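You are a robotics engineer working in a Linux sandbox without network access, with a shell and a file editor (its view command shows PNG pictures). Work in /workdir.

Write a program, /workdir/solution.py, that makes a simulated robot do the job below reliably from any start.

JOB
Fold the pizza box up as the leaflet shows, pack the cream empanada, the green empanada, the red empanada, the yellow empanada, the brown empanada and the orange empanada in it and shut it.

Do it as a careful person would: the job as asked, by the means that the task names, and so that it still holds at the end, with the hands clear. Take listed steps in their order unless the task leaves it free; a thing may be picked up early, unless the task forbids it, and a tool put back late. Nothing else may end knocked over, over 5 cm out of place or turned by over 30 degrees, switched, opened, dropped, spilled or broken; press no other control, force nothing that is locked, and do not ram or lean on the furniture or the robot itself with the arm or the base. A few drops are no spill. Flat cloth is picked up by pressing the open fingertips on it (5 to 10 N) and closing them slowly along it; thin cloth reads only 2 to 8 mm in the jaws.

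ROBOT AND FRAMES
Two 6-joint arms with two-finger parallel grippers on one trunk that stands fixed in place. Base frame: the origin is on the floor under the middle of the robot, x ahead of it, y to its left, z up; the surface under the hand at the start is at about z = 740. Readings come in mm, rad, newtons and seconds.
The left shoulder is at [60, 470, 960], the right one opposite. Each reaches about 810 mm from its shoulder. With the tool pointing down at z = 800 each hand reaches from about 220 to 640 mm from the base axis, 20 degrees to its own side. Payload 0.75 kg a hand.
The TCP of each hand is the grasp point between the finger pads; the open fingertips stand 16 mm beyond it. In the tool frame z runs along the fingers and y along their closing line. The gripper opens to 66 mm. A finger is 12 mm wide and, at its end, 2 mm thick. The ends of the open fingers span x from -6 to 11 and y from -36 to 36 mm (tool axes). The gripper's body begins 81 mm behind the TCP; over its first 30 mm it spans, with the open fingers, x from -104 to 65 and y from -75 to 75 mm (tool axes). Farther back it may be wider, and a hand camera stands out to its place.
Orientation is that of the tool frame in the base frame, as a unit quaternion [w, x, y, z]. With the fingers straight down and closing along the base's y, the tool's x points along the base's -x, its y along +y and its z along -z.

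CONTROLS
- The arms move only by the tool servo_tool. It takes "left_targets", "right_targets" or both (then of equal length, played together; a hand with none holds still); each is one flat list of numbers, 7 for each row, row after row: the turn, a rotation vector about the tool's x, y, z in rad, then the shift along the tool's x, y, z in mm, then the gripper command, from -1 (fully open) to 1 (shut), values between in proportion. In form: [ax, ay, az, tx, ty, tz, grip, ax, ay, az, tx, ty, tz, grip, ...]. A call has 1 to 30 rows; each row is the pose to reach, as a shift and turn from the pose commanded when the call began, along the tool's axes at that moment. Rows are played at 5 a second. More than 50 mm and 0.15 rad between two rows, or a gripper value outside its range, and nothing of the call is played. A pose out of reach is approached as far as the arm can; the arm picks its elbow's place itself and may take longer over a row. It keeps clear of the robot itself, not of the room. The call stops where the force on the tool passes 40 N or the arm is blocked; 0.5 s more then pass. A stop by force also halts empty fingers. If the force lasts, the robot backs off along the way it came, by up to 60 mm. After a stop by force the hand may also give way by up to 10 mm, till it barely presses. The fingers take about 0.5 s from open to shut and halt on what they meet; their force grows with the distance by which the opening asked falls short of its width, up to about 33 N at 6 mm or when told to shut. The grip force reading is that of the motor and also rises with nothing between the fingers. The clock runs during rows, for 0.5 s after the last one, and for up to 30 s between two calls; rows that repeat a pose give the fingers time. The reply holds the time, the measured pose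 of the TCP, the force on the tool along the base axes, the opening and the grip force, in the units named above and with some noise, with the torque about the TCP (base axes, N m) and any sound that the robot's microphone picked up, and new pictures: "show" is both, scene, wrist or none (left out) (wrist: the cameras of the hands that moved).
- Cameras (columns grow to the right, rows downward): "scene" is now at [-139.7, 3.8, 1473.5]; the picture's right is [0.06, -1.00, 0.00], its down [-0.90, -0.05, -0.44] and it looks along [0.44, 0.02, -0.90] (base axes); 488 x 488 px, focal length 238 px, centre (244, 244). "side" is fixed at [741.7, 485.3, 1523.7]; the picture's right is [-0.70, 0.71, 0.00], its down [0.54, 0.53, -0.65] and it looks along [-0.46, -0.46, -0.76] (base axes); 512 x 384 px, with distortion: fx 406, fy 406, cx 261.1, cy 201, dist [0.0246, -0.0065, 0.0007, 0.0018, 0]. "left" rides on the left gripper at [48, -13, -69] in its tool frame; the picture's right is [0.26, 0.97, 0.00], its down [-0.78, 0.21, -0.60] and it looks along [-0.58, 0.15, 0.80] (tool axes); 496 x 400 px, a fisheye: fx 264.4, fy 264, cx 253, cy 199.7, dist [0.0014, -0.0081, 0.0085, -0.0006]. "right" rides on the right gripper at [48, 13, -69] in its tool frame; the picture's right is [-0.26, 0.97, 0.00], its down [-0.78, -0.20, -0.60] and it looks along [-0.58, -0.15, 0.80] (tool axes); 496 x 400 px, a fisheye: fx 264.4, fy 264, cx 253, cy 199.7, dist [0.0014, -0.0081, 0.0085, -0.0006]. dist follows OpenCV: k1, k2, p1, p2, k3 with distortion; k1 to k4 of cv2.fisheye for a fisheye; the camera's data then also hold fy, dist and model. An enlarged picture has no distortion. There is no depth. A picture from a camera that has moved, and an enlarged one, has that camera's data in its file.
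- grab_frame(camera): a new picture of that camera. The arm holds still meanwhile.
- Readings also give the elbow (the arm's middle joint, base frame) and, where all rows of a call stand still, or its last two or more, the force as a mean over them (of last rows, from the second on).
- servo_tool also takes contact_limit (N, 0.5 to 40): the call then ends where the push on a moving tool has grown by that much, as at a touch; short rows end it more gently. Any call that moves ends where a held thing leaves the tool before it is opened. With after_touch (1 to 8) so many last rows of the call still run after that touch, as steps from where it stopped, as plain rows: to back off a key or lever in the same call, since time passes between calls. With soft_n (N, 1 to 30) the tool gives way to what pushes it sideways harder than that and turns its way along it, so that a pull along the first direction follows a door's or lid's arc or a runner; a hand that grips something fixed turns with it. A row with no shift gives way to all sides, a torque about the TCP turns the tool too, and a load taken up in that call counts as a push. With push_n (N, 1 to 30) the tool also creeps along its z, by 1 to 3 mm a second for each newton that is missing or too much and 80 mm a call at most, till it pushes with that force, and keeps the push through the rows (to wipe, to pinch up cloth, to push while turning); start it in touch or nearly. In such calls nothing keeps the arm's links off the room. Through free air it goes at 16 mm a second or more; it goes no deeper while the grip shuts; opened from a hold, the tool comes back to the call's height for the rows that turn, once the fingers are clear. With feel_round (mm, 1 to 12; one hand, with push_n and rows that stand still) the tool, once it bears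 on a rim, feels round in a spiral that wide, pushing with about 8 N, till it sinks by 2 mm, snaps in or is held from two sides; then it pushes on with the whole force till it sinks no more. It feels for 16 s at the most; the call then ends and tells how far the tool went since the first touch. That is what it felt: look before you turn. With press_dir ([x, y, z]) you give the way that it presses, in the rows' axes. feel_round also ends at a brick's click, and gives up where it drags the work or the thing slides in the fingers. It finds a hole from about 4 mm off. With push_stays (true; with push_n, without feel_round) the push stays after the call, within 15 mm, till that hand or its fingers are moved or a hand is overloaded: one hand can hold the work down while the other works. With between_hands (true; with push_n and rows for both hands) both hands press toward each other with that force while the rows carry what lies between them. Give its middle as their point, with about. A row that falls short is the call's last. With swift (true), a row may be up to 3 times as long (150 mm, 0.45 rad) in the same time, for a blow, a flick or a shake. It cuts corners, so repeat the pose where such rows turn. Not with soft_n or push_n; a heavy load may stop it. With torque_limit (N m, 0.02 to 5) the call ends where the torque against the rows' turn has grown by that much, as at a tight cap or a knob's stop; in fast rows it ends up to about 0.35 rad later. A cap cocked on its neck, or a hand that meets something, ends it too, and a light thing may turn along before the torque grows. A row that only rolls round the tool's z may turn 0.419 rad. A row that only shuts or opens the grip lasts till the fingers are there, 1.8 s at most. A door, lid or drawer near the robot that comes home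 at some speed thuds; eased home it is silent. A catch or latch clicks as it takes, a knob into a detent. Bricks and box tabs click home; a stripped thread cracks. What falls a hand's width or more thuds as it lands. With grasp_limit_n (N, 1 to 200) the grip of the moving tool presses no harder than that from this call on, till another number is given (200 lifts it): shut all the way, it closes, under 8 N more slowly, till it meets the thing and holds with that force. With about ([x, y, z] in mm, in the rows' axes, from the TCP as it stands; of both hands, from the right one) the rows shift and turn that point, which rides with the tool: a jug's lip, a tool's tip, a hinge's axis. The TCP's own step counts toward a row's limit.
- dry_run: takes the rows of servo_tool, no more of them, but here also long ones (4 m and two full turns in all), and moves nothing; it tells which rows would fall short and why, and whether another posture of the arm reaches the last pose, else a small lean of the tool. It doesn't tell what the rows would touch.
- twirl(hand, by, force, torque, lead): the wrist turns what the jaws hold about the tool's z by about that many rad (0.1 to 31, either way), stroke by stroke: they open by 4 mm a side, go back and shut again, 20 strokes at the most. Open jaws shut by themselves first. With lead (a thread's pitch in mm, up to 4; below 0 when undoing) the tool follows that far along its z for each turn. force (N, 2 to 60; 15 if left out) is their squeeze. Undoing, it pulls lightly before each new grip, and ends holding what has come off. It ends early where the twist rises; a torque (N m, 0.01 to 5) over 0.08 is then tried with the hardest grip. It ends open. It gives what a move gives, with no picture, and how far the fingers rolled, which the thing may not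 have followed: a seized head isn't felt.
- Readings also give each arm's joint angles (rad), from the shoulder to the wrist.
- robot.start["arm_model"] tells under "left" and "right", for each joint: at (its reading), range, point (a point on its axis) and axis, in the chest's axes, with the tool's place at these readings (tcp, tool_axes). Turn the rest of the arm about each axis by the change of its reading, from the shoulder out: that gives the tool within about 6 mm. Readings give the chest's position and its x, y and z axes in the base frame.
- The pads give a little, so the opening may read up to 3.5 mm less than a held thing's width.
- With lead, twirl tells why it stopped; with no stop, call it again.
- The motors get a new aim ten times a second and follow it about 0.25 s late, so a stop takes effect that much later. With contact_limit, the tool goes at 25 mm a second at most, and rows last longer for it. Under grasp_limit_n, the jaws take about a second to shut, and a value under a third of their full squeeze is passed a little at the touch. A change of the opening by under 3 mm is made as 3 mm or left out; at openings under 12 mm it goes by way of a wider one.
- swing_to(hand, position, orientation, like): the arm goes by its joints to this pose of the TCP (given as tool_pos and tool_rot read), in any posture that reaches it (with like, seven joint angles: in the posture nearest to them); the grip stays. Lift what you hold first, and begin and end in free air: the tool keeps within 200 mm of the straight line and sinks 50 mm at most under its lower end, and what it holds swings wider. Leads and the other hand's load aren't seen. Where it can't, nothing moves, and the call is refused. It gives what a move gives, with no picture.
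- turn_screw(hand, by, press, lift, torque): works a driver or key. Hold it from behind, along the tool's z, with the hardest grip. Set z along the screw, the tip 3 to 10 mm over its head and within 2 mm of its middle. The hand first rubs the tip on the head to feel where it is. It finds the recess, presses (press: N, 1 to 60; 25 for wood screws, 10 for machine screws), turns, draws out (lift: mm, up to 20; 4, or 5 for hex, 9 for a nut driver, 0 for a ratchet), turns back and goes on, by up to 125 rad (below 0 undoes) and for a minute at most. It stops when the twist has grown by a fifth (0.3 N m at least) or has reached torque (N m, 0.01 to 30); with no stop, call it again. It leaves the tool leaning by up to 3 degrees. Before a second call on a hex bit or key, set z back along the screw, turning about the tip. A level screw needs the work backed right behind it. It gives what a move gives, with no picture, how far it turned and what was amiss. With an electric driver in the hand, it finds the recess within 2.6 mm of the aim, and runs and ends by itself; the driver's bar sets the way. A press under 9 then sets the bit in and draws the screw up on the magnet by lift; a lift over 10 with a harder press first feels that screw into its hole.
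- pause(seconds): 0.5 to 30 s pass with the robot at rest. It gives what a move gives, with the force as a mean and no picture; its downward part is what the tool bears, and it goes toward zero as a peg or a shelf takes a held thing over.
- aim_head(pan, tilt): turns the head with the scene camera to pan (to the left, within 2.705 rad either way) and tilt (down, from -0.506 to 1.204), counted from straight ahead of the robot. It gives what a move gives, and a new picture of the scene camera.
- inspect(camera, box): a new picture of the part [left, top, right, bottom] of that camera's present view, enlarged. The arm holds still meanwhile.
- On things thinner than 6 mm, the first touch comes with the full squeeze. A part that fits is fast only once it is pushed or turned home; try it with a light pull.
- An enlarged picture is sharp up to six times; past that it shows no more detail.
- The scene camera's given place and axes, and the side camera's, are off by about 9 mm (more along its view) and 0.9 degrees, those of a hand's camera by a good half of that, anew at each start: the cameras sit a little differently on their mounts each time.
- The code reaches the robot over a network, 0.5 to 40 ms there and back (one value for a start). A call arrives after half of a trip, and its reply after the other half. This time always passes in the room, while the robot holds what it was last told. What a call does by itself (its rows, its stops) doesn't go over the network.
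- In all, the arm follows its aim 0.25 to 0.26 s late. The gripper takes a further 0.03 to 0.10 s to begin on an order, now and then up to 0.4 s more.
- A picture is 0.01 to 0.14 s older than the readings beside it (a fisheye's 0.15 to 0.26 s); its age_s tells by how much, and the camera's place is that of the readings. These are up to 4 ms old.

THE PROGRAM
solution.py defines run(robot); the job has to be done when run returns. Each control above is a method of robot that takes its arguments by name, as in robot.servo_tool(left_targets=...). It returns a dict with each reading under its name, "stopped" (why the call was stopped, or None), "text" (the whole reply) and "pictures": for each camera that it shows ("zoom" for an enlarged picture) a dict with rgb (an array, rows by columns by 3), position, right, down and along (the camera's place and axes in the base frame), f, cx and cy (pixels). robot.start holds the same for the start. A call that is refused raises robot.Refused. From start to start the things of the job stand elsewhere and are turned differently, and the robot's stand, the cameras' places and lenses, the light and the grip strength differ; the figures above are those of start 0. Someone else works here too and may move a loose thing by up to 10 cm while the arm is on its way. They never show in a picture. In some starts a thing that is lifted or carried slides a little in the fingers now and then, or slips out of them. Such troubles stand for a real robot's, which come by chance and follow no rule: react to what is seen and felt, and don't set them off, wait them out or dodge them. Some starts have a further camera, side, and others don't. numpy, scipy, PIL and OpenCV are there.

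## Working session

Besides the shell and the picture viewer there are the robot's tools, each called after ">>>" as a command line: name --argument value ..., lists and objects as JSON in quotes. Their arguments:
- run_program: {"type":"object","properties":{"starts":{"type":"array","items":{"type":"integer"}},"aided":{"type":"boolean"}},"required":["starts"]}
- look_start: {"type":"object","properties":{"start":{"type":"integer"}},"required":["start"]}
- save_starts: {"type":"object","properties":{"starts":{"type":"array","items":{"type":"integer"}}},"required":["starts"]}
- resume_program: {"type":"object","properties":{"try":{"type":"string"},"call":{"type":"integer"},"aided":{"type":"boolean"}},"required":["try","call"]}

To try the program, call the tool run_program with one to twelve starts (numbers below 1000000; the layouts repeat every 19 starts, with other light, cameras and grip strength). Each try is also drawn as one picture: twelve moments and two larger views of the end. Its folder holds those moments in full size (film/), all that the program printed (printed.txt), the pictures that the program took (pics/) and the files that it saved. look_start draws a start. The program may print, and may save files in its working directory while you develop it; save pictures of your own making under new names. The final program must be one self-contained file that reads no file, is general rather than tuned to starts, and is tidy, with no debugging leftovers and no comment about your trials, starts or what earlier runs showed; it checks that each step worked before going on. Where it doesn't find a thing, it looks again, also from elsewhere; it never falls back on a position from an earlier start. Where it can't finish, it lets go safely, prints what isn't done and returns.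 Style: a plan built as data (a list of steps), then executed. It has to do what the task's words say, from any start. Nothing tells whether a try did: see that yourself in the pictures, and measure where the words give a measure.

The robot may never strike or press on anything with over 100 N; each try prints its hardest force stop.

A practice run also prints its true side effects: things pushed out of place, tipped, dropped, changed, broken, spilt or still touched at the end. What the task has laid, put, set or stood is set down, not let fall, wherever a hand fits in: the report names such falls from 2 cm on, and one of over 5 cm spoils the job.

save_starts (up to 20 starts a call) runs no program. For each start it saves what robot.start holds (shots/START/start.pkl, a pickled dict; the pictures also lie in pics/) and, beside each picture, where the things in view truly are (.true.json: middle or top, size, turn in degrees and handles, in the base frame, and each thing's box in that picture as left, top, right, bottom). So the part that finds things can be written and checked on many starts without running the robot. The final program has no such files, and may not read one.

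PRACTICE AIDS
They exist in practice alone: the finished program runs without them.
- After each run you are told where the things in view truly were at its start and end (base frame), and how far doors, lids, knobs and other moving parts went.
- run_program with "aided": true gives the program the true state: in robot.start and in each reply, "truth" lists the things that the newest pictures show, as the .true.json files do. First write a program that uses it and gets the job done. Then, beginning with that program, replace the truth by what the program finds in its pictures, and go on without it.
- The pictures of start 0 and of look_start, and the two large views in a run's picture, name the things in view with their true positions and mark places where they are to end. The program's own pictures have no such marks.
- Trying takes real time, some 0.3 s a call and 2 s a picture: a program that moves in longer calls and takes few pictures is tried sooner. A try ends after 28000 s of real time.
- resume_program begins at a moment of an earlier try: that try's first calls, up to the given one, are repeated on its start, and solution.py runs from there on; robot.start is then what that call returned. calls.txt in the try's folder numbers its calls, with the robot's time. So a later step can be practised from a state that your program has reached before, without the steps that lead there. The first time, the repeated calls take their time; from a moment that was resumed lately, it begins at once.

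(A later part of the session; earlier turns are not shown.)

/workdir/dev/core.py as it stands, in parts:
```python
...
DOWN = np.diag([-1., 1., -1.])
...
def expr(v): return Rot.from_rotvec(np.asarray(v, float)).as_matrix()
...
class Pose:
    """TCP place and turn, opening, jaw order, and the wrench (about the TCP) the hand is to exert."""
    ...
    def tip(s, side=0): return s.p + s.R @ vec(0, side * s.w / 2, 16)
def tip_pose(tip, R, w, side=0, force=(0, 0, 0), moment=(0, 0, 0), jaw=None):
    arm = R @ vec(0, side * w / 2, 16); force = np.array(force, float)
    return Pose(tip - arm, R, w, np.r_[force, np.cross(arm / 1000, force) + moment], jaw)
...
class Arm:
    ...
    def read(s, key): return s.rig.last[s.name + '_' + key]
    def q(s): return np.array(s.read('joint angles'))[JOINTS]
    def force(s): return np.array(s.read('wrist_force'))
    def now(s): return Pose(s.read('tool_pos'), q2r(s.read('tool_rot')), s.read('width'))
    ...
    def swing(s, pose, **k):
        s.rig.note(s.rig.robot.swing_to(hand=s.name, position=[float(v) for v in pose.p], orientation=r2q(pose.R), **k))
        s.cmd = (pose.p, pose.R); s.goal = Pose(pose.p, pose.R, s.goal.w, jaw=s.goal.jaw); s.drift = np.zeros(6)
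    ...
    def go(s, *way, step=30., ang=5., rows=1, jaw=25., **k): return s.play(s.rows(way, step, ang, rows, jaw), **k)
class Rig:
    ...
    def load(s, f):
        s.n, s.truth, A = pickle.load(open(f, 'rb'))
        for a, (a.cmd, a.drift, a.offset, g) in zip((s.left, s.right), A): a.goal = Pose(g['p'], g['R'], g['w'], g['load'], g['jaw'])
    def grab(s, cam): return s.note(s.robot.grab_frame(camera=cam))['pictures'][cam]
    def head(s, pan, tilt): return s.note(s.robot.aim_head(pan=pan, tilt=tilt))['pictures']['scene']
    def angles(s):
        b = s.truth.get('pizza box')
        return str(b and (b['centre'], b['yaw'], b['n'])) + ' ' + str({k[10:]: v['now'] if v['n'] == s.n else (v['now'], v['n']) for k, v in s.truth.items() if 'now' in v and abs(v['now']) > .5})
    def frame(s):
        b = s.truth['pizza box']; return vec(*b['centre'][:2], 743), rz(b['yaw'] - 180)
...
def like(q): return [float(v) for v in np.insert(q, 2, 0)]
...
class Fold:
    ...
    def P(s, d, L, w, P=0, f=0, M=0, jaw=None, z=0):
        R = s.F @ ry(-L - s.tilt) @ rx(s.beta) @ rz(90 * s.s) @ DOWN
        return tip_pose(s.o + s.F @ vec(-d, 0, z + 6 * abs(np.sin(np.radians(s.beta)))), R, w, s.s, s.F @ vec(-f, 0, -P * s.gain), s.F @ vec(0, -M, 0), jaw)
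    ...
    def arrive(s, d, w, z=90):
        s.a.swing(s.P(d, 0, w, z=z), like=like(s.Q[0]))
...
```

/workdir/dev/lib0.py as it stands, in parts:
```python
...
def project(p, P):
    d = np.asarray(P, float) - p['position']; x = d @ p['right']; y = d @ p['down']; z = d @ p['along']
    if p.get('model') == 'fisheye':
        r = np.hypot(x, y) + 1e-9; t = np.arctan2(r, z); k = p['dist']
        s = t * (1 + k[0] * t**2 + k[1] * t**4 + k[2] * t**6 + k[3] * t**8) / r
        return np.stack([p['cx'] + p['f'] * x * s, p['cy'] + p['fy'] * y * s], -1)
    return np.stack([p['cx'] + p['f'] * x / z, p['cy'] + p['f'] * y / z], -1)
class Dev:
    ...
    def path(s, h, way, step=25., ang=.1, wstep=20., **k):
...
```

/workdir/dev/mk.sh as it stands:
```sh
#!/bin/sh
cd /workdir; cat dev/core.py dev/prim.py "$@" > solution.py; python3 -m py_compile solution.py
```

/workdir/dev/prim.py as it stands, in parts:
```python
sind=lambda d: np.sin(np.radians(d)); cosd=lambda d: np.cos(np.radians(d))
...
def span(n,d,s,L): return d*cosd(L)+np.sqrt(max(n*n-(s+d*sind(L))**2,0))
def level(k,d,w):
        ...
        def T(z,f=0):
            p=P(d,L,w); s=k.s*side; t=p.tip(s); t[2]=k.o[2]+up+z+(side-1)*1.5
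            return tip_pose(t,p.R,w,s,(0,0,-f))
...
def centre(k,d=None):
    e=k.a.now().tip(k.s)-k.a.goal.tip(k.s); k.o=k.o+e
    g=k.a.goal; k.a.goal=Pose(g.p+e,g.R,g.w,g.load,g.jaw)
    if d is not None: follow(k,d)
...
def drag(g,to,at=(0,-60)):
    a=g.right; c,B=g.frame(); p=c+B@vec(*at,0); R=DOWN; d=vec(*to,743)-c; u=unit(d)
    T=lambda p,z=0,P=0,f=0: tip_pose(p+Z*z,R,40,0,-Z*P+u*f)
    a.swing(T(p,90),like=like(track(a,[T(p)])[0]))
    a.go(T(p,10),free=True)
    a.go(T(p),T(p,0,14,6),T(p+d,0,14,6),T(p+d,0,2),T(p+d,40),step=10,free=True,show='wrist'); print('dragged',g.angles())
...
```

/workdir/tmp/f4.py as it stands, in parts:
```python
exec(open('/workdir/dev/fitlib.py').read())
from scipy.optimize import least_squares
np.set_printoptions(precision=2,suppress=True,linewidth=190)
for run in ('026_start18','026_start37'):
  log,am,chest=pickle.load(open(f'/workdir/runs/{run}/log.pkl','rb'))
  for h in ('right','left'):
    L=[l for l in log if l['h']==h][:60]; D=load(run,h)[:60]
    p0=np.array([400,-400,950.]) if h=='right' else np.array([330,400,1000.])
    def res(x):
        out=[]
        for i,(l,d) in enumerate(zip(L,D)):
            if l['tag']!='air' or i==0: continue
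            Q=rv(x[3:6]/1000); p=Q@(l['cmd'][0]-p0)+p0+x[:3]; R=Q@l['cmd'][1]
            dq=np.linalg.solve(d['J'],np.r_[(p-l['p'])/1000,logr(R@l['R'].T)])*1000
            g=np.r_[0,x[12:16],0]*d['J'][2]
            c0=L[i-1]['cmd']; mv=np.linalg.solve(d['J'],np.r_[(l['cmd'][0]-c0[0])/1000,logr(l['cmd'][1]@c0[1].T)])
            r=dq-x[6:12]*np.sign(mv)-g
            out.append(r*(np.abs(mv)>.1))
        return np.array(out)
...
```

View /workdir/start0/pics/000_scene.png

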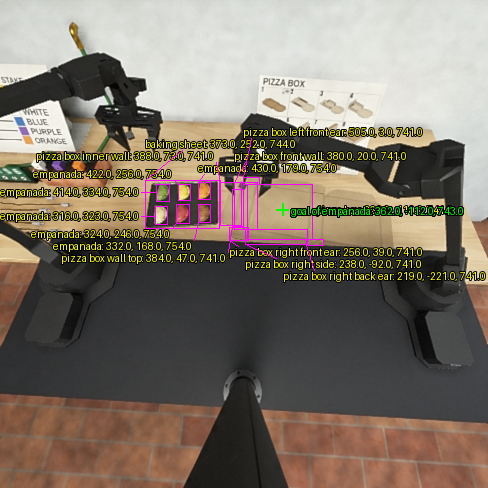

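View /workdir/start0/pics/000_side.png

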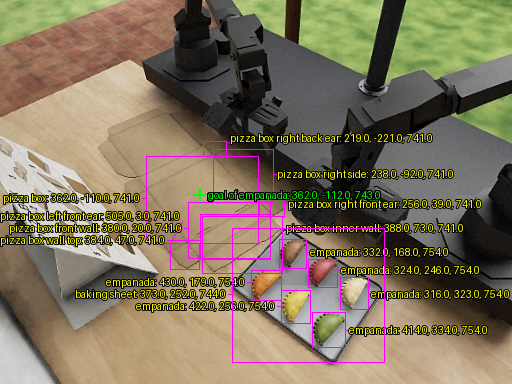

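```bash
cd /workdir; ls runs | tail -60 | tr '\n' ' '; ls tmp pics; python3 -c "
import json
t=json.load(open('shots/4/pics/'+[f for f in __import__('os').listdir('shots/4/pics') if f.endswith('scene.true.json')][0]))
for x in (t if isinstance(t,list) else t['things']): print(x)
"
```

```text
002_start18 003_start18 004_start18 005_start18 006_start18 007_start18 008_start18 009_start18 010_start18 011_start18 012_start0 013_start0 014_start0 015_start0 016_start0 017_start18 018_start0 019_start0 020_start0 021_start0 022_start0 023_start18 024_start18 025_start18 026_start18 026_start37 027_start18 028_start18 029_start18 030_start18 031_start18 032_start18 033_start3 034_start3 035_start3 036_start3 037_start3 038_start4 039_start4 040_start4 041_start4 042_start4 043_start4 044_start4 045_start4 046_start4 047_start4 048_start4 049_start4 050_start4 051_start18 051_start4 052_start4 052_start7 053_start3 053_start4 054_start4 055_start4 pics:

tmp:
a.png
all0.png
all1.png
b.png
f2.py
f3.py
f4.py
k1.py
m.png
r_010_zoom.png
r_011_zoom.png
rect.py
top.png
topview.py
{'name': 'pizza box', 'centre': [359.0, -200.0, 741.0], 'size': [203.0, 213.0, 3.0], 'yaw': 179.0, 'tilt': 0, 'foot_top_z': [740.0, 743.0], 'box': [248, 270, 307, 316]}
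{'name': 'empanada', 'centre': [427.0, 194.0, 754.0], 'size': [76.0, 41.0, 21.0], 'yaw': -91.0, 'tilt': 0, 'foot_top_z': [744.0, 765.0], 'box': [172, 280, 190, 289]}
{'name': 'pizza box inside', 'top': [359.0, -201.0, 743.0], 'size': [176.0, 176.0], 'yaw': 179.0}
{'name': 'empanada', 'centre': [436.0, 292.0, 754.0], 'size': [76.0, 41.0, 21.0], 'yaw': -101.0, 'tilt': 0, 'foot_top_z': [744.0, 765.0], 'box': [148, 280, 166, 289]}
{'name': 'empanada', 'centre': [505.0, 187.0, 754.0], 'size': [76.0, 41.0, 21.0], 'yaw': -98.0, 'tilt': 0, 'foot_top_z': [744.0, 765.0], 'box': [176, 266, 193, 274]}
{'name': 'empanada', 'centre': [514.0, 285.0, 754.0], 'size': [76.0, 41.0, 21.0], 'yaw': -88.0, 'tilt': 0, 'foot_top_z': [744.0, 765.0], 'box': [154, 266, 171, 275]}
{'name': 'empanada', 'centre': [582.0, 179.0, 754.0], 'size': [76.0, 41.0, 21.0], 'yaw': -90.0, 'tilt': 0, 'foot_top_z': [744.0, 765.0], 'box': [179, 254, 196, 261]}
{'name': 'empanada', 'centre': [592.0, 278.0, 754.0], 'size': [76.0, 41.0, 21.0], 'yaw': -99.0, 'tilt': 0, 'foot_top_z': [744.0, 765.0], 'box': [158, 254, 175, 261]}
{'name': 'baking sheet', 'centre': [508.0, 236.0, 744.0], 'size': [200.0, 260.0, 8.0], 'yaw': -95.0, 'tilt': 0, 'foot_top_z': [740.0, 748.0], 'box': [143, 250, 200, 296]}
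{'name': 'pizza box front wall', 'centre': [360.0, -69.0, 741.0], 'moves': 'turns', 'axis': [1.0, -0.01, 0.0], 'pivot': [360.0, -93.0, 741.0], 'now': -0.0, 'shut_open': [90.0, 0.0], 'box': [237, 273, 253, 317]}
{'name': 'pizza box wall top', 'centre': [360.0, -42.0, 741.0], 'moves': 'turns', 'axis': [1.0, -0.01, 0.0], 'pivot': [360.0, -45.0, 741.0], 'now': 0.0, 'shut_open': [90.0, 0.0], 'box': [236, 275, 241, 316]}
{'name': 'pizza box inner wall', 'centre': [360.0, -15.0, 741.0], 'handles': [[360.0, 1.0, 741.0]], 'moves': 'turns', 'axis': [1.0, -0.01, 0.0], 'pivot': [360.0, -38.0, 741.0], 'now': 0.0, 'shut_open': [90.0, 0.0], 'box': [225, 275, 239, 317]}
{'name': 'pizza box right front ear', 'centre': [234.0, -66.0, 741.0], 'handles': [[239.0, -43.0, 741.0]], 'moves': 'turns', 'axis': [1.0, -0.01, 0.0], 'pivot': [233.0, -95.0, 741.0], 'now': -0.0, 'shut_open': [90.0, 0.0], 'box': [239, 316, 256, 327]}
{'name': 'pizza box left front ear', 'centre': [485.0, -69.0, 741.0], 'handles': [[476.0, -46.0, 741.0]], 'moves': 'turns', 'axis': [1.0, -0.01, 0.0], 'pivot': [486.0, -98.0, 741.0], 'now': -0.0, 'shut_open': [90.0, 0.0], 'box': [235, 266, 248, 274]}
{'name': 'pizza box right side', 'centre': [233.0, -199.0, 741.0], 'moves': 'turns', 'axis': [0.01, 1.0, 0.0], 'pivot': [257.0, -199.0, 741.0], 'now': 0.0, 'shut_open': [90.0, 0.0], 'box': [254, 311, 310, 325]}
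{'name': 'pizza box left side', 'centre': [484.0, -201.0, 741.0], 'moves': 'turns', 'axis': [-0.01, -1.0, 0.0], 'pivot': [460.0, -201.0, 741.0], 'now': 0.0, 'shut_open': [90.0, 0.0], 'box': [247, 262, 293, 273]}
```

```bash
cd /workdir; cat dev/lib0.py | head -60; cat runs/055_start4/printed.txt | cut -c1-260 | tail -30; head -30 runs/055_start4/calls.txt | cut -c1-120; ls runs/055_start4/pics | head -8; cat runs/055_start4/pics/$(ls runs/055_start4/pics | grep right.json | head -1)
```

```text
import numpy as np, pickle, cv2, time, os
from scipy.spatial.transform import Rotation as Rot
from PIL import Image
np.set_printoptions(precision=1, suppress=True, linewidth=160)
DOWN = np.array([[-1., 0, 0], [0, 1, 0], [0, 0, -1]])
def rv(v): return Rot.from_rotvec(np.asarray(v, float)).as_matrix()
def rz(d): return rv([0, 0, np.radians(d)])
def rx(d): return rv([np.radians(d), 0, 0])
def ry(d): return rv([0, np.radians(d), 0])
def logr(R): return Rot.from_matrix(R).as_rotvec()
def q2r(q): return Rot.from_quat([q[1], q[2], q[3], q[0]]).as_matrix()
def r2q(R):
    q = Rot.from_matrix(R).as_quat(); return [float(q[3]), float(q[0]), float(q[1]), float(q[2])]
def gw(w): return float(np.clip(1 - w / 33., -1, 1))
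def project(p, P):
    d = np.asarray(P, float) - p['position']; x = d @ p['right']; y = d @ p['down']; z = d @ p['along']
    if p.get('model') == 'fisheye':
        r = np.hypot(x, y) + 1e-9; t = np.arctan2(r, z); k = p['dist']
        s = t * (1 + k[0] * t**2 + k[1] * t**4 + k[2] * t**6 + k[3] * t**8) / r
        return np.stack([p['cx'] + p['f'] * x * s, p['cy'] + p['fy'] * y * s], -1)
    return np.stack([p['cx'] + p['f'] * x / z, p['cy'] + p['f'] * y / z], -1)
class Dev:
    def __init__(s, robot):
        s.r = robot; s.last = robot.start; s.cmd = {}; s.w = {'left': 66., 'right': 66.}; s.n = 0; s.truth = {}
        s.note(robot.start); s.n = 0
    def note(s, r):
        s.n += 1
        if 'right_tool_pos' in r:
            s.last = r
            for l in r['text'].split('\n'):
                if not l.startswith(('time:', 'left_', 'right_', 'chest', 'head pan', 'right joints allow', 'left joints allow', 'stops so far')): print(f'  [{s.n}]', l)
        for t in r.get('truth') or []:
            s.truth[t['name']] = dict(t, n=s.n)
        return r
    def save(s):
        pickle.dump((s.cmd, s.w, s.n, s.truth), open(f'state_{s.n}.pkl', 'wb'))
    def load(s, f):
        s.cmd, s.w, s.n, s.truth = pickle.load(open(f, 'rb'))
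    def meas(s, h): return np.array(s.last[h + '_tool_pos']), q2r(s.last[h + '_tool_rot'])
    def swing(s, h, p, R, **k):
        s.note(s.r.swing_to(hand=h, position=[float(v) for v in p], orientation=r2q(R), **k)); s.cmd[h] = (np.array(p, float), R)
    def rows(s, h, poses, **k):
        r = None
        for i in range(0, len(poses), 30):
            p0, R0 = s.cmd[h]; flat = []
            for p, R, w in poses[i:i + 30]:
                flat += list(logr(R0.T @ R)) + list(R0.T @ (p - p0)) + [gw(w)]
            r = s.note(s.r.servo_tool(**{h + '_targets': [float(v) for v in flat]}, **k))
            s.cmd[h] = (np.array(p, float), R); s.w[h] = w
            if r['stopped']: print('STOPPED', r['stopped']); break
        return r
    def path(s, h, way, step=25., ang=.1, wstep=20., **k):
        p0, R0 = s.cmd[h]; w0 = s.w[h]; out = []
        for p, R, w in way:
            p = p0 if p is None else np.array(p, float); R = R0 if R is None else R; w = w0 if w is None else w
            d = logr(R0.T @ R)
            n = int(max(1, np.ceil(np.linalg.norm(p - p0) / step), np.ceil(np.linalg.norm(d) / ang), np.ceil(abs(w - w0) / wstep)))
            for i in range(1, n + 1): out.append((p0 + (p - p0) * i / n, R0 @ rv(d * i / n), w0 + (w - w0) * i / n))
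            p0, R0, w0 = p, R, w
        return s.rows(h, out, **k)
dragged [424.0, -253.0, 742.0] 0.0 
far c-0.1 sq11: w50.8 F7,20>11,30 | 3.2 w43.7 g7 F16,28 e1,-0.6 | 40.2 w43.6 g24 F9,26 e-1,5.1 => [407.0, -254.0, 742.0] 1.0 ls=15
near c0.4 sq11: w51.4 F6,24>7,30 | 5.7 w50.8 g23 F7,25 e-0,-0.7 | 0.6 w37.8 g0 F7,20 e1,-2.5 => [415.0, -249.0, 742.0] -1.0 ls=15'
near c0.4 sq12.5: w53.0 F8,29 | 5.7 w49.4 g24 F6,24 e2,-0.3 | 1.0 w33.4 g0 F6,16 e6,-2.6 => [423.0, -248.0, 742.0] -2.0 rs=4 ls=15'
fwing c-0.2 sq11: w41.9 F7,18>7,26 | 4.7 w40.3 g23 F14,27 e-0,-0.6 | 41.4 w36.4 g22 F11,24 e3,1.7 => [424.0, -251.0, 742.0] -3.0 rs=4' ls=15 llw=16
nwing c0.2 sq11: w41.3 F2,20>-1,25>-1,26 | -0.0 w34.5 g5 F2,22 e-2,-0.9 | 0.0 w25.9 g0 F4,26 e-1,1.3 => [444.0, -253.0, 742.0] -2.0 rs=4 ls=15' llw=16
nwing c0.4 sq12.5: w43.6 F5,25>4,26 | 4.3 w36.1 g10 F11,28 e6,-0.2 | 5.8 w24.2 g0 F6,22 e4,2.5 => [442.0, -246.0, 742.0] 0.0 rs=4 ls=15' llw=16 rlw=7
flap c-0.4 sq11: w42.8 F9,16>11,23>10,28 | 0.0 w30.8 g0 F11,26 e4,-1.3 => [443.0, -239.0, 742.0] 0.0 rs=4' ls=15' llw=16 rlw=7
flap c-0.4 sq12.5: w44.1 F11,22>11,26 | 0.0 w31.5 g0 F12,24 e2,-0.9 => [442.0, -227.0, 742.0] 0.0 rs=4' ls=15' llw=16 rlw=7
dragged [440.0, -266.0, 742.0] 0.0 rs=4 ls=15 llw=16' rlw=7'
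1 1.3 s swing_to
2 3.1 s swing_to
3 4.2 s servo_tool
4 8.5 s servo_tool
5 10.5 s swing_to
6 11.4 s servo_tool
7 12.8 s servo_tool
8 14.1 s servo_tool
9 15.6 s servo_tool
10 17.3 s servo_tool
11 18.4 s servo_tool
12 19.3 s servo_tool
13 21.0 s servo_tool
14 24.6 s servo_tool
15 28.0 s servo_tool
16 29.3 s aim_head
17 31.4 s swing_to
18 32.3 s servo_tool
19 33.6 s servo_tool
20 35.1 s servo_tool
21 36.6 s servo_tool
22 38.3 s servo_tool
23 39.5 s servo_tool
24 40.4 s servo_tool
25 42.1 s servo_tool
26 45.6 s servo_tool
27 48.5 s servo_tool
28 49.6 s servo_tool
29 50.9 s servo_tool
30 52.4 s servo_tool
000_left.json
000_left.png
000_right.json
000_right.png
000_scene.json
000_scene.png
000_side.json
000_side.png
{"position": [296.7, -65.2, 1081.2], "right": [0.2512, 0.9677, -0.0238], "down": [0.7852, -0.1894, 0.5894], "along": [0.5659, -0.1667, -0.8074], "f": 264.4, "cx": 253.0, "cy": 199.7, "fy": 264.0, "dist": [0.0014, -0.0081, 0.0085, -0.0006], "model": "fisheye", "age_s": 0.222}
```

```bash
cd /workdir; cat > dev/t3.py <<'E'
def scan(g,name,along,log):
    k=Fold(g,name,along); a=k.a; P=k.P; n=k.len; d=10; w0=min(66,n+d+8); a.stick=1
    k.arrive(d,w0,60)
    a.go(P(d,0,w0,z=15),free=True,grasp_limit_n=200)
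    def shot(tag):
        pic=g.grab('right'); now=a.now()
        log.append(dict(name=name,tag=tag,pic=pic,p=now.p,R=now.R,w=now.w,F=a.force(),M=a.read('moment'),Fk=k.F,o=k.o.copy(),s=k.s,q=a.q(),tilt=k.tilt,truth=g.truth['pizza box']))
    shot('air')
    level(k,d,w0)
    a.go(P(d,5,w0,z=4),P(d,5,w0,10),step=4); centre(k); shot('10N'); a.stick=.5
    R=25; a.go(P(d,5,w0,R,4),rows=3)
    for _ in range(2):
        F=a.force()[2]
        if abs(F-25)>2.5: R+=np.clip(25-F,-6,8); a.go(P(d,5,w0,R,4),rows=2)
    shot(5)
    for L in (3.5,2,.5,-1,-2.5,-4,-5.5,-7,-8.5,-7,-5.5,-4,-2.5,-1,.5,2,3.5):
        r=a.go(P(d,L,w0,R,4),rows=2); shot(L)
        if r['stopped']: break
    a.go(P(d,0,w0,z=50),free=True)
def run(robot):
    g=Rig(robot); log=[]
    g.left.swing(Pose([330,400,1050],DOWN,66))
    drag(g,(430,-270))
    for name,along in (('nwing',0),('fwing',0)):
        scan(g,name,along,log)
    pickle.dump(log,open('log.pkl','wb'))
E
dev/mk.sh dev/t3.py
```

```text
(no output)
```

>>> run_program --starts '[4]' --aided true

```text
start 4: the program ran to its end; ended at 54 s after 78 calls; force stops 1, the hardest at 43 N; side effects: none; picture: runs/056_start4/film.png
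truly, at the start (base frame, mm): pizza box middle [359.0, -200.0, 741.0], turned 179.0 degrees; empanada middle [427.0, 194.0, 754.0], turned -91.0 degrees; pizza box inside top [359.0, -201.0, 743.0], turned 179.0 degrees; empanada middle [436.0, 292.0, 754.0], turned -101.0 degrees; empanada middle [505.0, 187.0, 754.0], turned -98.0 degrees; empanada middle [514.0, 285.0, 754.0], turned -88.0 degrees; empanada middle [582.0, 179.0, 754.0], turned -90.0 degrees; empanada middle [592.0, 278.0, 754.0], turned -99.0 degrees; baking sheet middle [508.0, 236.0, 744.0], turned -95.0 degrees; pizza box front wall middle [360.0, -69.0, 741.0], turned to -0.0 degrees (shut 90.0, open 0.0); pizza box wall top middle [360.0, -42.0, 741.0], turned to 0.0 degrees (shut 90.0, open 0.0); pizza box inner wall middle [360.0, -15.0, 741.0], turned to 0.0 degrees (shut 90.0, open 0.0); pizza box right front ear middle [234.0, -66.0, 741.0], turned to -0.0 degrees (shut 90.0, open 0.0); pizza box left front ear middle [485.0, -69.0, 741.0], turned to -0.0 degrees (shut 90.0, open 0.0); pizza box right side middle [233.0, -199.0, 741.0], turned to 0.0 degrees (shut 90.0, open 0.0); pizza box left side middle [484.0, -201.0, 741.0], turned to 0.0 degrees (shut 90.0, open 0.0)
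truly, at the end (base frame, mm): pizza box middle [421.0, -252.0, 742.0], turned -179.0 degrees; empanada middle [427.0, 194.0, 754.0], turned -91.0 degrees; pizza box inside top [421.0, -253.0, 743.0], turned -179.0 degrees; empanada middle [436.0, 292.0, 754.0], turned -101.0 degrees; empanada middle [505.0, 187.0, 754.0], turned -98.0 degrees; empanada middle [514.0, 285.0, 754.0], turned -88.0 degrees; empanada middle [582.0, 179.0, 754.0], turned -90.0 degrees; empanada middle [592.0, 278.0, 754.0], turned -99.0 degrees; pizza box left lid wing middle [540.0, -510.0, 742.0], turned to 0.1 degrees (shut 90.0, open 0.0); pizza box lid middle [424.0, -508.0, 741.0], turned to 0.0 degrees (shut 90.0, open 0.0); pizza box left back ear middle [548.0, -380.0, 742.0], turned to 0.0 degrees (shut 90.0, open 0.0); pizza box lid flap middle [425.0, -629.0, 742.0], turned to 0.0 degrees (shut 90.0, open 0.0); pizza box back wall middle [422.0, -382.0, 742.0], turned to -0.0 degrees (shut 90.0, open 0.0); pizza box right lid wing middle [308.0, -513.0, 742.0], turned to 0.0 degrees (shut 90.0, open 0.0); pizza box left side middle [547.0, -250.0, 742.0], turned to 0.0 degrees (shut 90.0, open 0.0); pizza box right back ear middle [297.0, -383.0, 742.0], turned to 0.0 degrees (shut 90.0, open 0.0)
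truly, parts that move: pizza box front wall turns from 90 (shut) to 0 (open) degrees: -0 at the start, -0 to -0 on the way, 0 at the end; pizza box wall top turns from 90 (shut) to 0 (open) degrees: 0 at the start, 0 to 0 on the way, 0 at the end; pizza box inner wall turns from 90 (shut) to 0 (open) degrees: 0 at the start, 0 to 0 on the way, 0 at the end; pizza box right front ear turns from 90 (shut) to 0 (open) degrees: -0 at the start, -0 to -0 on the way, -0 at the end; pizza box left front ear turns from 90 (shut) to 0 (open) degrees: -0 at the start, -0 to -0 on the way, -0 at the end; pizza box right side turns from 90 (shut) to 0 (open) degrees: 0 at the start, 0 to 0.1 on the way, 0.1 at the end; pizza box left side turns from 90 (shut) to 0 (open) degrees: 0 at the start, 0 to 0 on the way, 0 at the end; pizza box back wall turns from 90 (shut) to 0 (open) degrees: -0 at the start, -0 to -0 on the way, -0 at the end
dragged [425.0, -253.0, 742.0] 2.0 
  [31] stopped in row 2 (right hand): the force on the tool passed its limit at 43 N (the readings are from after the stop); the commanded pose is now the measured one
```

```bash
cd /workdir; cat > tmp/vo.py <<'E'
import sys,pickle,numpy as np,cv2
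sys.path.insert(0,'/workdir/dev')
from core import *
def rays(p,uv):
    K=np.array([[p['f'],0,p['cx']],[0,p['fy'],p['cy']],[0,0,1]]); u=cv2.fisheye.undistortPoints(uv.reshape(-1,1,2).astype(float),K,np.array(p['dist'],float)).reshape(-1,2)
    return u
def gray(p):
    g=cv2.cvtColor(p['rgb'],cv2.COLOR_RGB2GRAY).astype(np.float32); g=cv2.GaussianBlur(g,(0,0),1)-cv2.GaussianBlur(g,(0,0),6)
    return np.clip(128+g*8,0,255).astype(np.uint8)
def camof(p): return np.array(p['position'],float),np.array([p['right'],p['down'],p['along']],float).T
def rel(a,b,C):
    """true camera pose for b, given camera pose C for a"""
    ga,gb=gray(a),gray(b); m=(cv2.cvtColor(a['rgb'],cv2.COLOR_RGB2GRAY)>70).astype(np.uint8); m=cv2.erode(m,np.ones((21,21)))
    pts=cv2.goodFeaturesToTrack(ga,600,.003,7,mask=m); q,st,er=cv2.calcOpticalFlowPyrLK(ga,gb,pts,None,winSize=(21,21),maxLevel=4)
    q2,st2,_=cv2.calcOpticalFlowPyrLK(gb,ga,q,None,winSize=(21,21),maxLevel=4); ok=(st.ravel()>0)&(np.linalg.norm(q2-pts,axis=2).ravel()<.4)
    u=rays(a,pts[ok]); v=rays(b,q[ok]); d=np.c_[u,np.ones(len(u))]@C[1].T; t=(742-C[0][2])/d[:,2]; W=C[0]+d*t[:,None]; k=(t>0)&(t<400)
    W,v=W[k],v[k]; rv=cv2.Rodrigues(C[1].T)[0]; tv=(-C[1].T@C[0]).reshape(3,1)
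    ok,rv,tv,inl=cv2.solvePnPRansac(W,v,np.eye(3),None,rv,tv,True,200,.003)
    R=cv2.Rodrigues(rv)[0].T; return (-R@tv.ravel(),R),len(inl)
if __name__=='__main__':
    log=pickle.load(open(sys.argv[1],'rb')); name=None
    for e in log:
        if e['name']!=name:
            name=e['name']; ref=[x for x in log if x['name']==name and x['tag']=='10N'][0]; C0=camof(ref['pic']); mount=(ref['R'].T@(C0[0]-ref['p']),ref['R'].T@C0[1]); print(name,'tilt',ref['tilt'])
        C,n=rel(ref['pic'],e['pic'],C0); R=C[1]@mount[1].T; p=C[0]-R@mount[0]; F=e['Fk']; s=e['s']
        def d(p,R):
            P=Pose(p,R,e['w']); zz=F.T@R[:,2]; return 'L %5.1f in %s outz %.1f'%(np.degrees(np.arctan2(zz[0],-zz[2])),F.T@(P.tip(s)-ref['o']),(P.tip(-s)-ref['o'])[2])
        print('%5s'%e['tag'],'read',d(e['p'],e['R']),'| true',d(p,R),n,'F',F.T@e['F'],'w',e['w'])
E
python3 tmp/vo.py runs/056_start4/log.pkl
```

```text
nwing tilt 0.7041461942053501Traceback (most recent call last):
  File "/workdir/tmp/vo.py", line 25, in <module>
    C,n=rel(ref['pic'],e['pic'],C0); R=C[1]@mount[1].T; p=C[0]-R@mount[0]; F=e['Fk']; s=e['s']
        ~~~^^^^^^^^^^^^^^^^^^^^^^^^
  File "/workdir/tmp/vo.py", line 19, in rel
    R=cv2.Rodrigues(rv)[0].T; return (-R@tv.ravel(),R),len(inl)
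                                                       ~~~^^^^^
TypeError: object of type 'NoneType' has no len()
```

```bash
cd /workdir; python3 - <<'E'
import sys,pickle,numpy as np,cv2
sys.path.insert(0,'tmp'); sys.path.insert(0,'dev')
import vo
log=pickle.load(open('runs/056_start4/log.pkl','rb'))
ims=[log[1]['pic'],log[-20]['pic']]
M=np.vstack([np.hstack([p['rgb'],cv2.cvtColor(vo.gray(p),cv2.COLOR_GRAY2RGB)]) for p in ims]); cv2.imwrite('tmp/m.png',M[...,::-1]); print([(e['name'],e['tag']) for e in log])
E
```

```text
[('nwing', 'air'), ('nwing', '10N'), ('nwing', 5), ('nwing', 3.5), ('nwing', 2), ('nwing', 0.5), ('nwing', -1), ('nwing', -2.5), ('nwing', -4), ('nwing', -5.5), ('nwing', -7), ('nwing', -8.5), ('fwing', 'air'), ('fwing', '10N'), ('fwing', 5), ('fwing', 3.5), ('fwing', 2), ('fwing', 0.5), ('fwing', -1), ('fwing', -2.5), ('fwing', -4), ('fwing', -5.5), ('fwing', -7), ('fwing', -8.5), ('fwing', -7), ('fwing', -5.5), ('fwing', -4), ('fwing', -2.5), ('fwing', -1), ('fwing', 0.5), ('fwing', 2), ('fwing', 3.5)]
```

View /workdir/tmp/m.png

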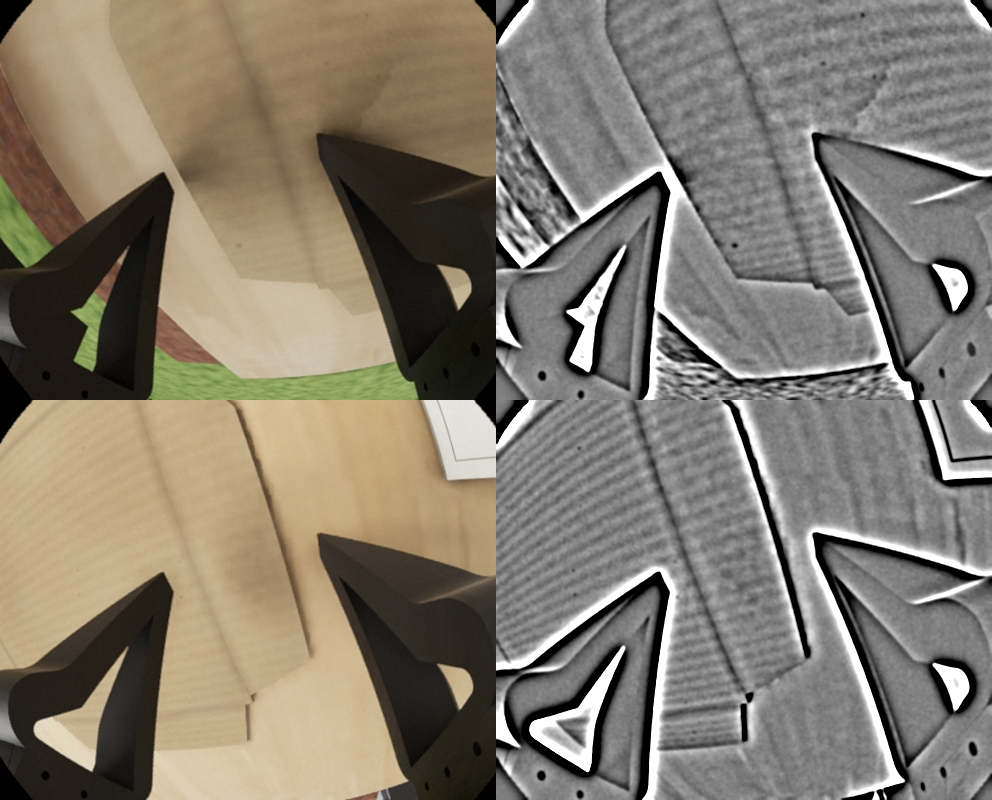

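```bash
cd /workdir; python3 - <<'E'
import re
s=open('tmp/vo.py').read()
i=s.index('def rel('); j=s.index("if __name__")
s=s[:i]+'''from scipy.optimize import least_squares
from scipy.ndimage import map_coordinates
from lib0 import project
def proj(p,C,W): return project(dict(p,position=C[0],right=C[1][:,0],down=C[1][:,1],along=C[1][:,2]),W)
def rel(a,b,C,Cb):
    m=(cv2.cvtColor(a['rgb'],cv2.COLOR_RGB2GRAY)>60).astype(np.uint8)&(cv2.cvtColor(b['rgb'],cv2.COLOR_RGB2GRAY)>60).astype(np.uint8); m=cv2.erode(m,np.ones((31,31)))
    vv,uu=np.nonzero(m[::3,::3]); uv=np.c_[uu,vv]*3.; u=rays(a,uv); d=np.c_[u,np.ones(len(u))]@C[1].T; t=(742-C[0][2])/d[:,2]; W=C[0]+d*t[:,None]; k=(t>0)&(np.linalg.norm(W-C[0],axis=1)<170)&(W[:,0]>270)&(W[:,0]<600)
    W,uv=W[k],uv[k]; x=np.zeros(6); c=W.mean(0)
    def pose(x): Q=expr(x[3:]/100); return (c+Q@(Cb[0]-c)+x[:3],Q@Cb[1])
    for sg in (4,2,1):
        f=lambda p:(lambda g:cv2.GaussianBlur(g,(0,0),sg)-cv2.GaussianBlur(g,(0,0),sg*2+2))(np.log(cv2.cvtColor(p['rgb'],cv2.COLOR_RGB2GRAY)+1.))
        ga,gb=f(a),f(b); ia=map_coordinates(ga,uv.T[::-1],order=1)
        def res(x):
            q=proj(b,pose(x),W); return map_coordinates(gb,q.T[::-1],order=1,mode='nearest')-ia
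        r=least_squares(res,x,loss='soft_l1',f_scale=.005,diff_step=None,x_scale=1,jac=lambda x:np.array([(res(x+e*.05)-res(x-e*.05))/.1 for e in np.eye(6)]).T,max_nfev=25); x=r.x
    return pose(x),'%.2f'%(r.fun.std()/ia.std())
'''+s[j:].replace("rel(ref['pic'],e['pic'],C0)","rel(ref['pic'],e['pic'],C0,camof(e['pic']))")
open('tmp/vo.py','w').write(s)
E
python3 tmp/vo.py runs/056_start4/log.pkl
```

```text
nwing tilt 0.7041461942053501
  air read L   0.6 in [-4.6 -5.2 13.1] outz 13.7 | true L   1.1 in [-5.8 -4.4 22.8] outz 23.9 0.67 F [-0.6  0.   1.6] w 58.0
  10N read L   5.8 in [-10.   0.   0.] outz 5.8 | true L   5.7 in [-10.   0.   0.] outz 5.8 0.00 F [ 4.9  1.3 11.9] w 57.5
    5 read L   5.7 in [-10.1   0.2  -0.2] outz 5.4 | true L   5.7 in [-9.9 -0.  -0.1] outz 5.6 0.46 F [ 4.9 -1.1 22.5] w 56.8
  3.5 read L   4.3 in [-10.3  -0.4  -0.5] outz 3.8 | true L   4.9 in [-10.   -0.1   0. ] outz 4.9 0.52 F [ 0.3 -1.6 17.7] w 57.1
    2 read L   2.8 in [-10.1  -1.4  -0.6] outz 2.2 | true L   3.4 in [-9.9 -0.   0.1] outz 3.5 0.58 F [ 1.4 -0.2 17.4] w 57.2
  0.5 read L   1.4 in [-10.2  -2.   -0.6] outz 0.8 | true L   1.8 in [-10.   -0.    0.2] outz 2.1 0.61 F [ 0.4 -3.  18.1] w 57.5
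   -1 read L   0.1 in [-10.4  -2.6  -0.7] outz -0.7 | true L   0.5 in [-10.   -0.    0.3] outz 0.8 0.66 F [ 0.4 -1.9 16.5] w 57.6
 -2.5 read L  -1.5 in [-10.4  -3.1  -1. ] outz -2.4 | true L  -1.0 in [-10.   -0.    0.4] outz -0.7 0.69 F [-1.3 -4.8 17.7] w 57.9
   -4 read L  -2.8 in [-10.   -4.    0.1] outz -2.7 | true L  -2.4 in [-9.7  0.1  1.3] outz -1.1 0.71 F [-2.6 -1.2 14.9] w 57.6
 -5.5 read L  -4.3 in [-10.3  -4.3   1.4] outz -2.9 | true L  -3.6 in [-9.9  0.2  2.7] outz -0.9 0.70 F [-1.4 -4.2 24.4] w 57.9
   -7 read L  -5.6 in [-10.6  -4.6   2.5] outz -3.2 | true L  -4.3 in [-10.   -6.8   4.8] outz 0.4 1.37 F [ 0.8 -3.2 34. ] w 58.0
 -8.5 read L  -6.7 in [-10.1  -5.5   4.2] outz -2.6 | true L  -5.2 in [-9.6 -6.7  6.2] outz 0.9 1.27 F [1.3 1.1 7.2] w 57.9
fwing tilt -0.30865775207528373
  air read L  -0.2 in [-7.9 -2.5 15.9] outz 15.6 | true L  -1.0 in [-7.  -0.  22.2] outz 21.2 0.41 F [0.2 0.4 0.6] w 58.0
  10N read L   4.1 in [-10.   0.   1.] outz 5.3 | true L   4.1 in [-10.   0.   1.] outz 5.3 0.00 F [ 1.9 -1.1 12.4] w 58.1
    5 read L   4.7 in [-9.9  0.3  0.7] outz 5.4 | true L   4.7 in [-10.   -0.1   1. ] outz 5.7 0.29 F [ 8.2 -0.5 25.9] w 56.4
  3.5 read L   3.3 in [-10.3  -0.2   1. ] outz 4.3 | true L   3.9 in [-9.9 -0.1  0.9] outz 4.7 0.32 F [ 4.6  0.6 21.5] w 55.8
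    2 read L   1.8 in [-10.3  -0.7   1. ] outz 2.8 | true L   2.1 in [-10.1  -0.1   0.8] outz 2.8 0.45 F [ 3.5 -0.3 23.1] w 56.2
  0.5 read L   0.3 in [-10.3  -1.    0.9] outz 1.1 | true L   0.7 in [-10.3  -0.    0.7] outz 1.4 0.36 F [ 3.6 -0.6 23.6] w 56.4
   -1 read L  -1.1 in [-10.3  -1.4   1.1] outz -0.0 | true L  -0.8 in [-10.3  -0.1   0.7] outz -0.1 0.52 F [ 3.   0.2 24.5] w 56.6
 -2.5 read L  -2.3 in [-10.2  -1.7   1.1] outz -1.1 | true L  -2.1 in [-10.3  -0.    0.5] outz -1.5 0.57 F [ 3.9 -1.8 23. ] w 56.6
   -4 read L  -3.9 in [-10.4  -2.1   1. ] outz -2.9 | true L  -3.5 in [-10.6  -0.    0.4] outz -3.0 0.65 F [-1.3 -1.  23.3] w 57.2
 -5.5 read L  -5.1 in [-11.   -3.1   2. ] outz -3.2 | true L  -4.8 in [-10.4  -0.4   1.6] outz -3.1 0.66 F [-4.8 -0.5 25.4] w 57.9
   -7 read L  -6.8 in [-10.2  -3.5   4.1] outz -2.7 | true L  -6.3 in [-10.   -0.5   2.7] outz -3.3 0.70 F [-5.7  0.5 26.7] w 57.3
 -8.5 read L  -8.1 in [-9.6 -4.1  5.4] outz -2.6 | true L  -7.8 in [-9.3 -0.5  4.3] outz -3.2 0.80 F [-6.5 -0.8 29.2] w 56.9
   -7 read L  -6.9 in [-9.8 -4.2  3.8] outz -3.0 | true L  -7.2 in [-9.4 -0.9  3.5] outz -3.4 0.75 F [ 1.7 -1.6 28.3] w 56.8
 -5.5 read L  -5.7 in [-10.4  -3.6   2.7] outz -2.9 | true L  -5.6 in [-9.9 -0.8  2.1] outz -3.3 0.73 F [ 2.4 -1.7 25.4] w 57.3
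   -4 read L  -4.0 in [-11.2  -3.3   1.2] outz -2.7 | true L  -4.4 in [-10.5  -0.9   0.8] outz -3.5 0.66 F [ 6.8 -1.9 23.1] w 57.7
 -2.5 read L  -2.7 in [-11.2  -2.9   1.2] outz -1.5 | true L  -2.9 in [-10.5  -0.9   0.4] outz -2.3 0.59 F [ 8.7 -2.8 22.9] w 57.1
   -1 read L  -1.6 in [-11.3  -2.7   0.9] outz -0.6 | true L  -1.5 in [-10.3  -0.9   0.6] outz -0.8 0.57 F [ 8.9 -3.2 22.5] w 56.9
  0.5 read L  -0.3 in [-11.3  -2.4   1. ] outz 0.8 | true L  -0.2 in [-10.3  -0.9   0.7] outz 0.6 0.44 F [ 7.8 -1.5 22.9] w 56.9
    2 read L   1.4 in [-11.2  -1.9   0.9] outz 2.3 | true L   1.1 in [-10.4  -0.9   0.7] outz 1.8 0.38 F [ 8.7 -1.5 22.6] w 56.8
  3.5 read L   3.1 in [-11.3  -1.2   0.9] outz 4.0 | true L   2.8 in [-10.2  -0.9   0.9] outz 3.8 0.31 F [ 9.6 -2.3 20.8] w 56.4
```

```bash
cd /workdir; cat > dev/t4.py <<'E'
KEY={'near':'right side','far':'left side','nwing':'right lid wing','fwing':'left lid wing','flap':'lid flap','inner':'inner wall'}
def rehearse(k,d,w,R=22):
    """inner tip down at a lean, rolled upright: gives the drift of the read tip per degree and the lean at which the outer tip lands"""
    a=k.a; P=k.P; a.stick=.5; z=0
    a.go(P(d,24,w,z=12),free=True,grasp_limit_n=200)
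    for _ in range(6):
        a.go(P(d,24,w,13,z=z),step=5)
        if a.force()[2]>8: break
        z-=3
    k.o=k.o+Z*z; a.goal=P(d,24,w,13); centre(k); rec=[]
    for L in (21,14,7,2):
        a.go(P(d,L,w,R),ang=3.5,rows=2); t=a.now().tip(k.s); rec.append((L,*(k.F.T@t))); F=k.F.T@a.force(); centre(k)
    rec=np.array(rec); drift=np.polyfit(rec[:,0],rec[:,1:],1)[0]
    way=[]
    for L in (-1,-4,-7):
        k.o=k.o+k.F@drift*-3; p=P(d,L,w,R); t=p.tip(-k.s)
        way.append(p if L>-3 else tip_pose(t+Z*(w*sind(-L)-3),p.R,w,-k.s,(0,0,-R*.7)))
    a.go(*way); n=a.now(); zo=n.tip(-k.s)[2]
    L0=(zo-rec[-1,3]+2*drift[2])/(drift[2]+np.radians(w)); k.o=k.o+k.F@drift*(L0+7)
    return drift,L0,F
def attempt(g,name,along,d,R,pull,sq,end=42):
    k=Fold(g,name,along); a=k.a; P=k.P; n=k.len; w0=min(66,n+d+10); a.stick=1
    a.swing(P(d,24,w0,z=50),like=like(k.Q[9]))
    drift,L0,F=rehearse(k,d,w0); print(name,'drift',np.round(drift*10,1),'L0 %.1f'%L0,'F',F); L0=L0*w0/(n+d)+.6; o=k.o.copy()
    a.go(P(d,L0,w0,10),rows=2); a.go(P(d,L0,n+d-1,10),rows=3); w=a.now().w; a.goal=P(d,L0,w,10,jaw=n+d-1); centre(k); o=k.o.copy()
    def T(t,sq):
        k.o=o+k.F@(drift*t-X*pull*t)
        return P(d,L0+t,span(n,d,0,t)+w-n-d-sq*.3,R,5,min(.6,t*.05),jaw=span(n,d,0,t)+w-n-d-sq)
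    a.go(T(0,1),rows=2); out='   w%.1f F%s'%(w,k.F.T@a.force()); t0=0
    for t1 in (6,12,21,end):
        r=a.go(*[T(t,np.interp(t,(0,4,12,22),(4.5,5,sq,sq+1))) for t in np.linspace(t0,t1,max(4,int((t1-t0)/3)+1))],jaw=70,show='wrist'); t0=t1
        w1=a.now().w; F=k.F.T@a.force(); e=k.F.T@(a.now().tip(k.s)-a.goal.tip(k.s))
        out+=' | %.1f w%.1f g%.0f F%.0f,%.0f,%.0f e%.0f,%.0f,%.1f'%(g.truth['pizza box '+KEY[name]]['now'],w1,a.read('finger_force'),*F,*e)
        ok=a.read('finger_force')>3 and not r['stopped']
        if not ok: break
    zz=k.F.T@a.now().R[:,2]; L=np.degrees(np.arctan2(zz[0],-zz[2])); a.goal=P(d,L,w1,10,jaw=a.goal.jaw); centre(k)
    a.go(P(d,L,w1+6,4),P(d,L,w0,z=8),P(d,10,w0,z=50),jaw=8,free=True,show='wrist'); print(out,'=>',g.angles())
    return ok
def run(robot):
    g=Rig(robot)
    g.left.swing(Pose([330,400,1050],DOWN,66))
    drag(g,(430,-270))
    for name,along in (('nwing',0),('near',0),('flap',0)):
        for sq in (9,11):
            if attempt(g,name,along,8,26,.15,sq): break
        g.head(-.5,1.1)
        if np.linalg.norm(g.frame()[0][:2]-(430,-265))>35: g.right.stick=1; drag(g,(435,-270))
E
dev/mk.sh dev/t4.py
```

```text
(no output)
```

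>>> run_program --starts '[4]' --aided true

```text
start 4: the program ran to its end; ended at 124 s after 94 calls; force stops 0; side effects: none; picture: runs/057_start4/film.png
truly, at the start (base frame, mm): pizza box middle [359.0, -200.0, 741.0], turned 179.0 degrees; empanada middle [427.0, 194.0, 754.0], turned -91.0 degrees; pizza box inside top [359.0, -201.0, 743.0], turned 179.0 degrees; empanada middle [436.0, 292.0, 754.0], turned -101.0 degrees; empanada middle [505.0, 187.0, 754.0], turned -98.0 degrees; empanada middle [514.0, 285.0, 754.0], turned -88.0 degrees; empanada middle [582.0, 179.0, 754.0], turned -90.0 degrees; empanada middle [592.0, 278.0, 754.0], turned -99.0 degrees; baking sheet middle [508.0, 236.0, 744.0], turned -95.0 degrees; pizza box front wall middle [360.0, -69.0, 741.0], turned to -0.0 degrees (shut 90.0, open 0.0); pizza box wall top middle [360.0, -42.0, 741.0], turned to 0.0 degrees (shut 90.0, open 0.0); pizza box inner wall middle [360.0, -15.0, 741.0], turned to 0.0 degrees (shut 90.0, open 0.0); pizza box right front ear middle [234.0, -66.0, 741.0], turned to -0.0 degrees (shut 90.0, open 0.0); pizza box left front ear middle [485.0, -69.0, 741.0], turned to -0.0 degrees (shut 90.0, open 0.0); pizza box right side middle [233.0, -199.0, 741.0], turned to 0.0 degrees (shut 90.0, open 0.0); pizza box left side middle [484.0, -201.0, 741.0], turned to 0.0 degrees (shut 90.0, open 0.0)
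truly, at the end (base frame, mm): pizza box middle [434.0, -237.0, 742.0], turned -178.0 degrees; empanada middle [427.0, 194.0, 754.0], turned -91.0 degrees; pizza box inside top [434.0, -239.0, 743.0], turned -178.0 degrees; empanada middle [436.0, 292.0, 754.0], turned -101.0 degrees; empanada middle [505.0, 187.0, 754.0], turned -98.0 degrees; empanada middle [514.0, 285.0, 754.0], turned -88.0 degrees; empanada middle [582.0, 179.0, 754.0], turned -90.0 degrees; empanada middle [592.0, 278.0, 754.0], turned -99.0 degrees; pizza box lid flap middle [444.0, -615.0, 742.0], turned to 0.3 degrees (shut 90.0, open 0.0); pizza box lid middle [441.0, -494.0, 741.0], turned to 0.0 degrees (shut 90.0, open 0.0); pizza box right lid wing middle [325.0, -500.0, 743.0], turned to 3.1 degrees (shut 90.0, open 0.0); pizza box left lid wing middle [557.0, -494.0, 742.0], turned to 0.1 degrees (shut 90.0, open 0.0); pizza box back wall middle [437.0, -368.0, 742.0], turned to -0.0 degrees (shut 90.0, open 0.0); pizza box right back ear middle [312.0, -371.0, 742.0], turned to 0.0 degrees (shut 90.0, open 0.0); pizza box left back ear middle [563.0, -364.0, 742.0], turned to 0.0 degrees (shut 90.0, open 0.0); baking sheet middle [508.0, 236.0, 744.0], turned -95.0 degrees
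truly, parts that move: pizza box front wall turns from 90 (shut) to 0 (open) degrees: -0 at the start, -0 to -0 on the way, 0 at the end; pizza box wall top turns from 90 (shut) to 0 (open) degrees: 0 at the start, 0 to 0 on the way, 0 at the end; pizza box inner wall turns from 90 (shut) to 0 (open) degrees: 0 at the start, 0 to 0 on the way, 0 at the end; pizza box right front ear turns from 90 (shut) to 0 (open) degrees: -0 at the start, -0 to -0 on the way, 0 at the end; pizza box left front ear turns from 90 (shut) to 0 (open) degrees: -0 at the start, -0 to -0 on the way, -0 at the end; pizza box right side turns from 90 (shut) to 0 (open) degrees: 0 at the start, 0 to 6.6 on the way, 0.8 at the end; pizza box left side turns from 90 (shut) to 0 (open) degrees: 0 at the start, 0 to 0 on the way, 0 at the end; pizza box back wall turns from 90 (shut) to 0 (open) degrees: -0 at the start, -0 to -0 on the way, -0 at the end
dragged [425.0, -253.0, 742.0] 2.0 
nwing drift [0.3 3.8 0.9] L0 -1.9 F [-1.4 -1.4 16. ]
   w48.1 F[ 7.1  0.4 27.3] | 8.0 w47.5 g13 F10,-2,29 e1,1,-0.2 | 0.2 w37.8 g0 F6,-0,23 e4,1,-0.2 => [426.0, -253.0, 742.0] 2.0 
nwing drift [0.3 3.8 0.8] L0 -1.8 F [-1.   0.6 19.8]
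   w47.5 F[ 8.5  1.1 27.8] | 7.6 w46.9 g14 F11,-1,32 e1,1,-0.2 | 15.1 w46.4 g23 F11,1,34 e2,1,-0.1 | 3.0 w34.6 g0 F7,2,25 e4,1,-0.3 => [426.0, -253.0, 742.0] 2.0 rlw=3
near drift [ 0.4  3.6 -0.7] L0 -3.5 F [-1.2 -1.9 20.2]
   w54.1 F[ 5.9  2.2 25.7] | 6.6 w53.0 g13 F6,2,25 e1,-0,-0.1 | 0.3 w44.1 g0 F4,0,24 e3,0,-0.2 => [430.0, -253.0, 742.0] 2.0 rlw=3'
near drift [ 0.   3.4 -0.6] L0 -3.4 F [-3.3 -5.7  8.6]
   w54.6 F[ 6.6 -0.8 21.8] | 0.8 w48.6 g0 F6,0,20 e1,0,-0.2 => [434.0, -254.0, 742.0] 2.0 rlw=3'
flap drift [0.5 3.4 2.2] L0 -0.5 F [-0.3 -3.7 20.2]
   w46.9 F[ 8.1  2.2 17.4] | 7.1 w45.5 g9 F7,3,17 e1,0,-0.7 | 12.7 w41.2 g7 F8,3,18 e4,-0,-0.3 | 0.2 w34.1 g0 F6,4,16 e3,-1,-0.0 => [435.0, -247.0, 742.0] 1.0 rlw=3
flap drift [0.4 3.6 2.2] L0 -0.5 F [ 0.7 -2.6 24. ]
   w47.1 F[ 6.5  0.6 20.4] | 6.8 w45.6 g11 F7,3,24 e1,-0,-0.3 | 13.5 w41.9 g15 F9,4,19 e5,-0,-0.1 | 0.5 w32.0 g0 F8,1,23 e8,-1,0.3 => [434.0, -237.0, 742.0] 2.0 rlw=3
```

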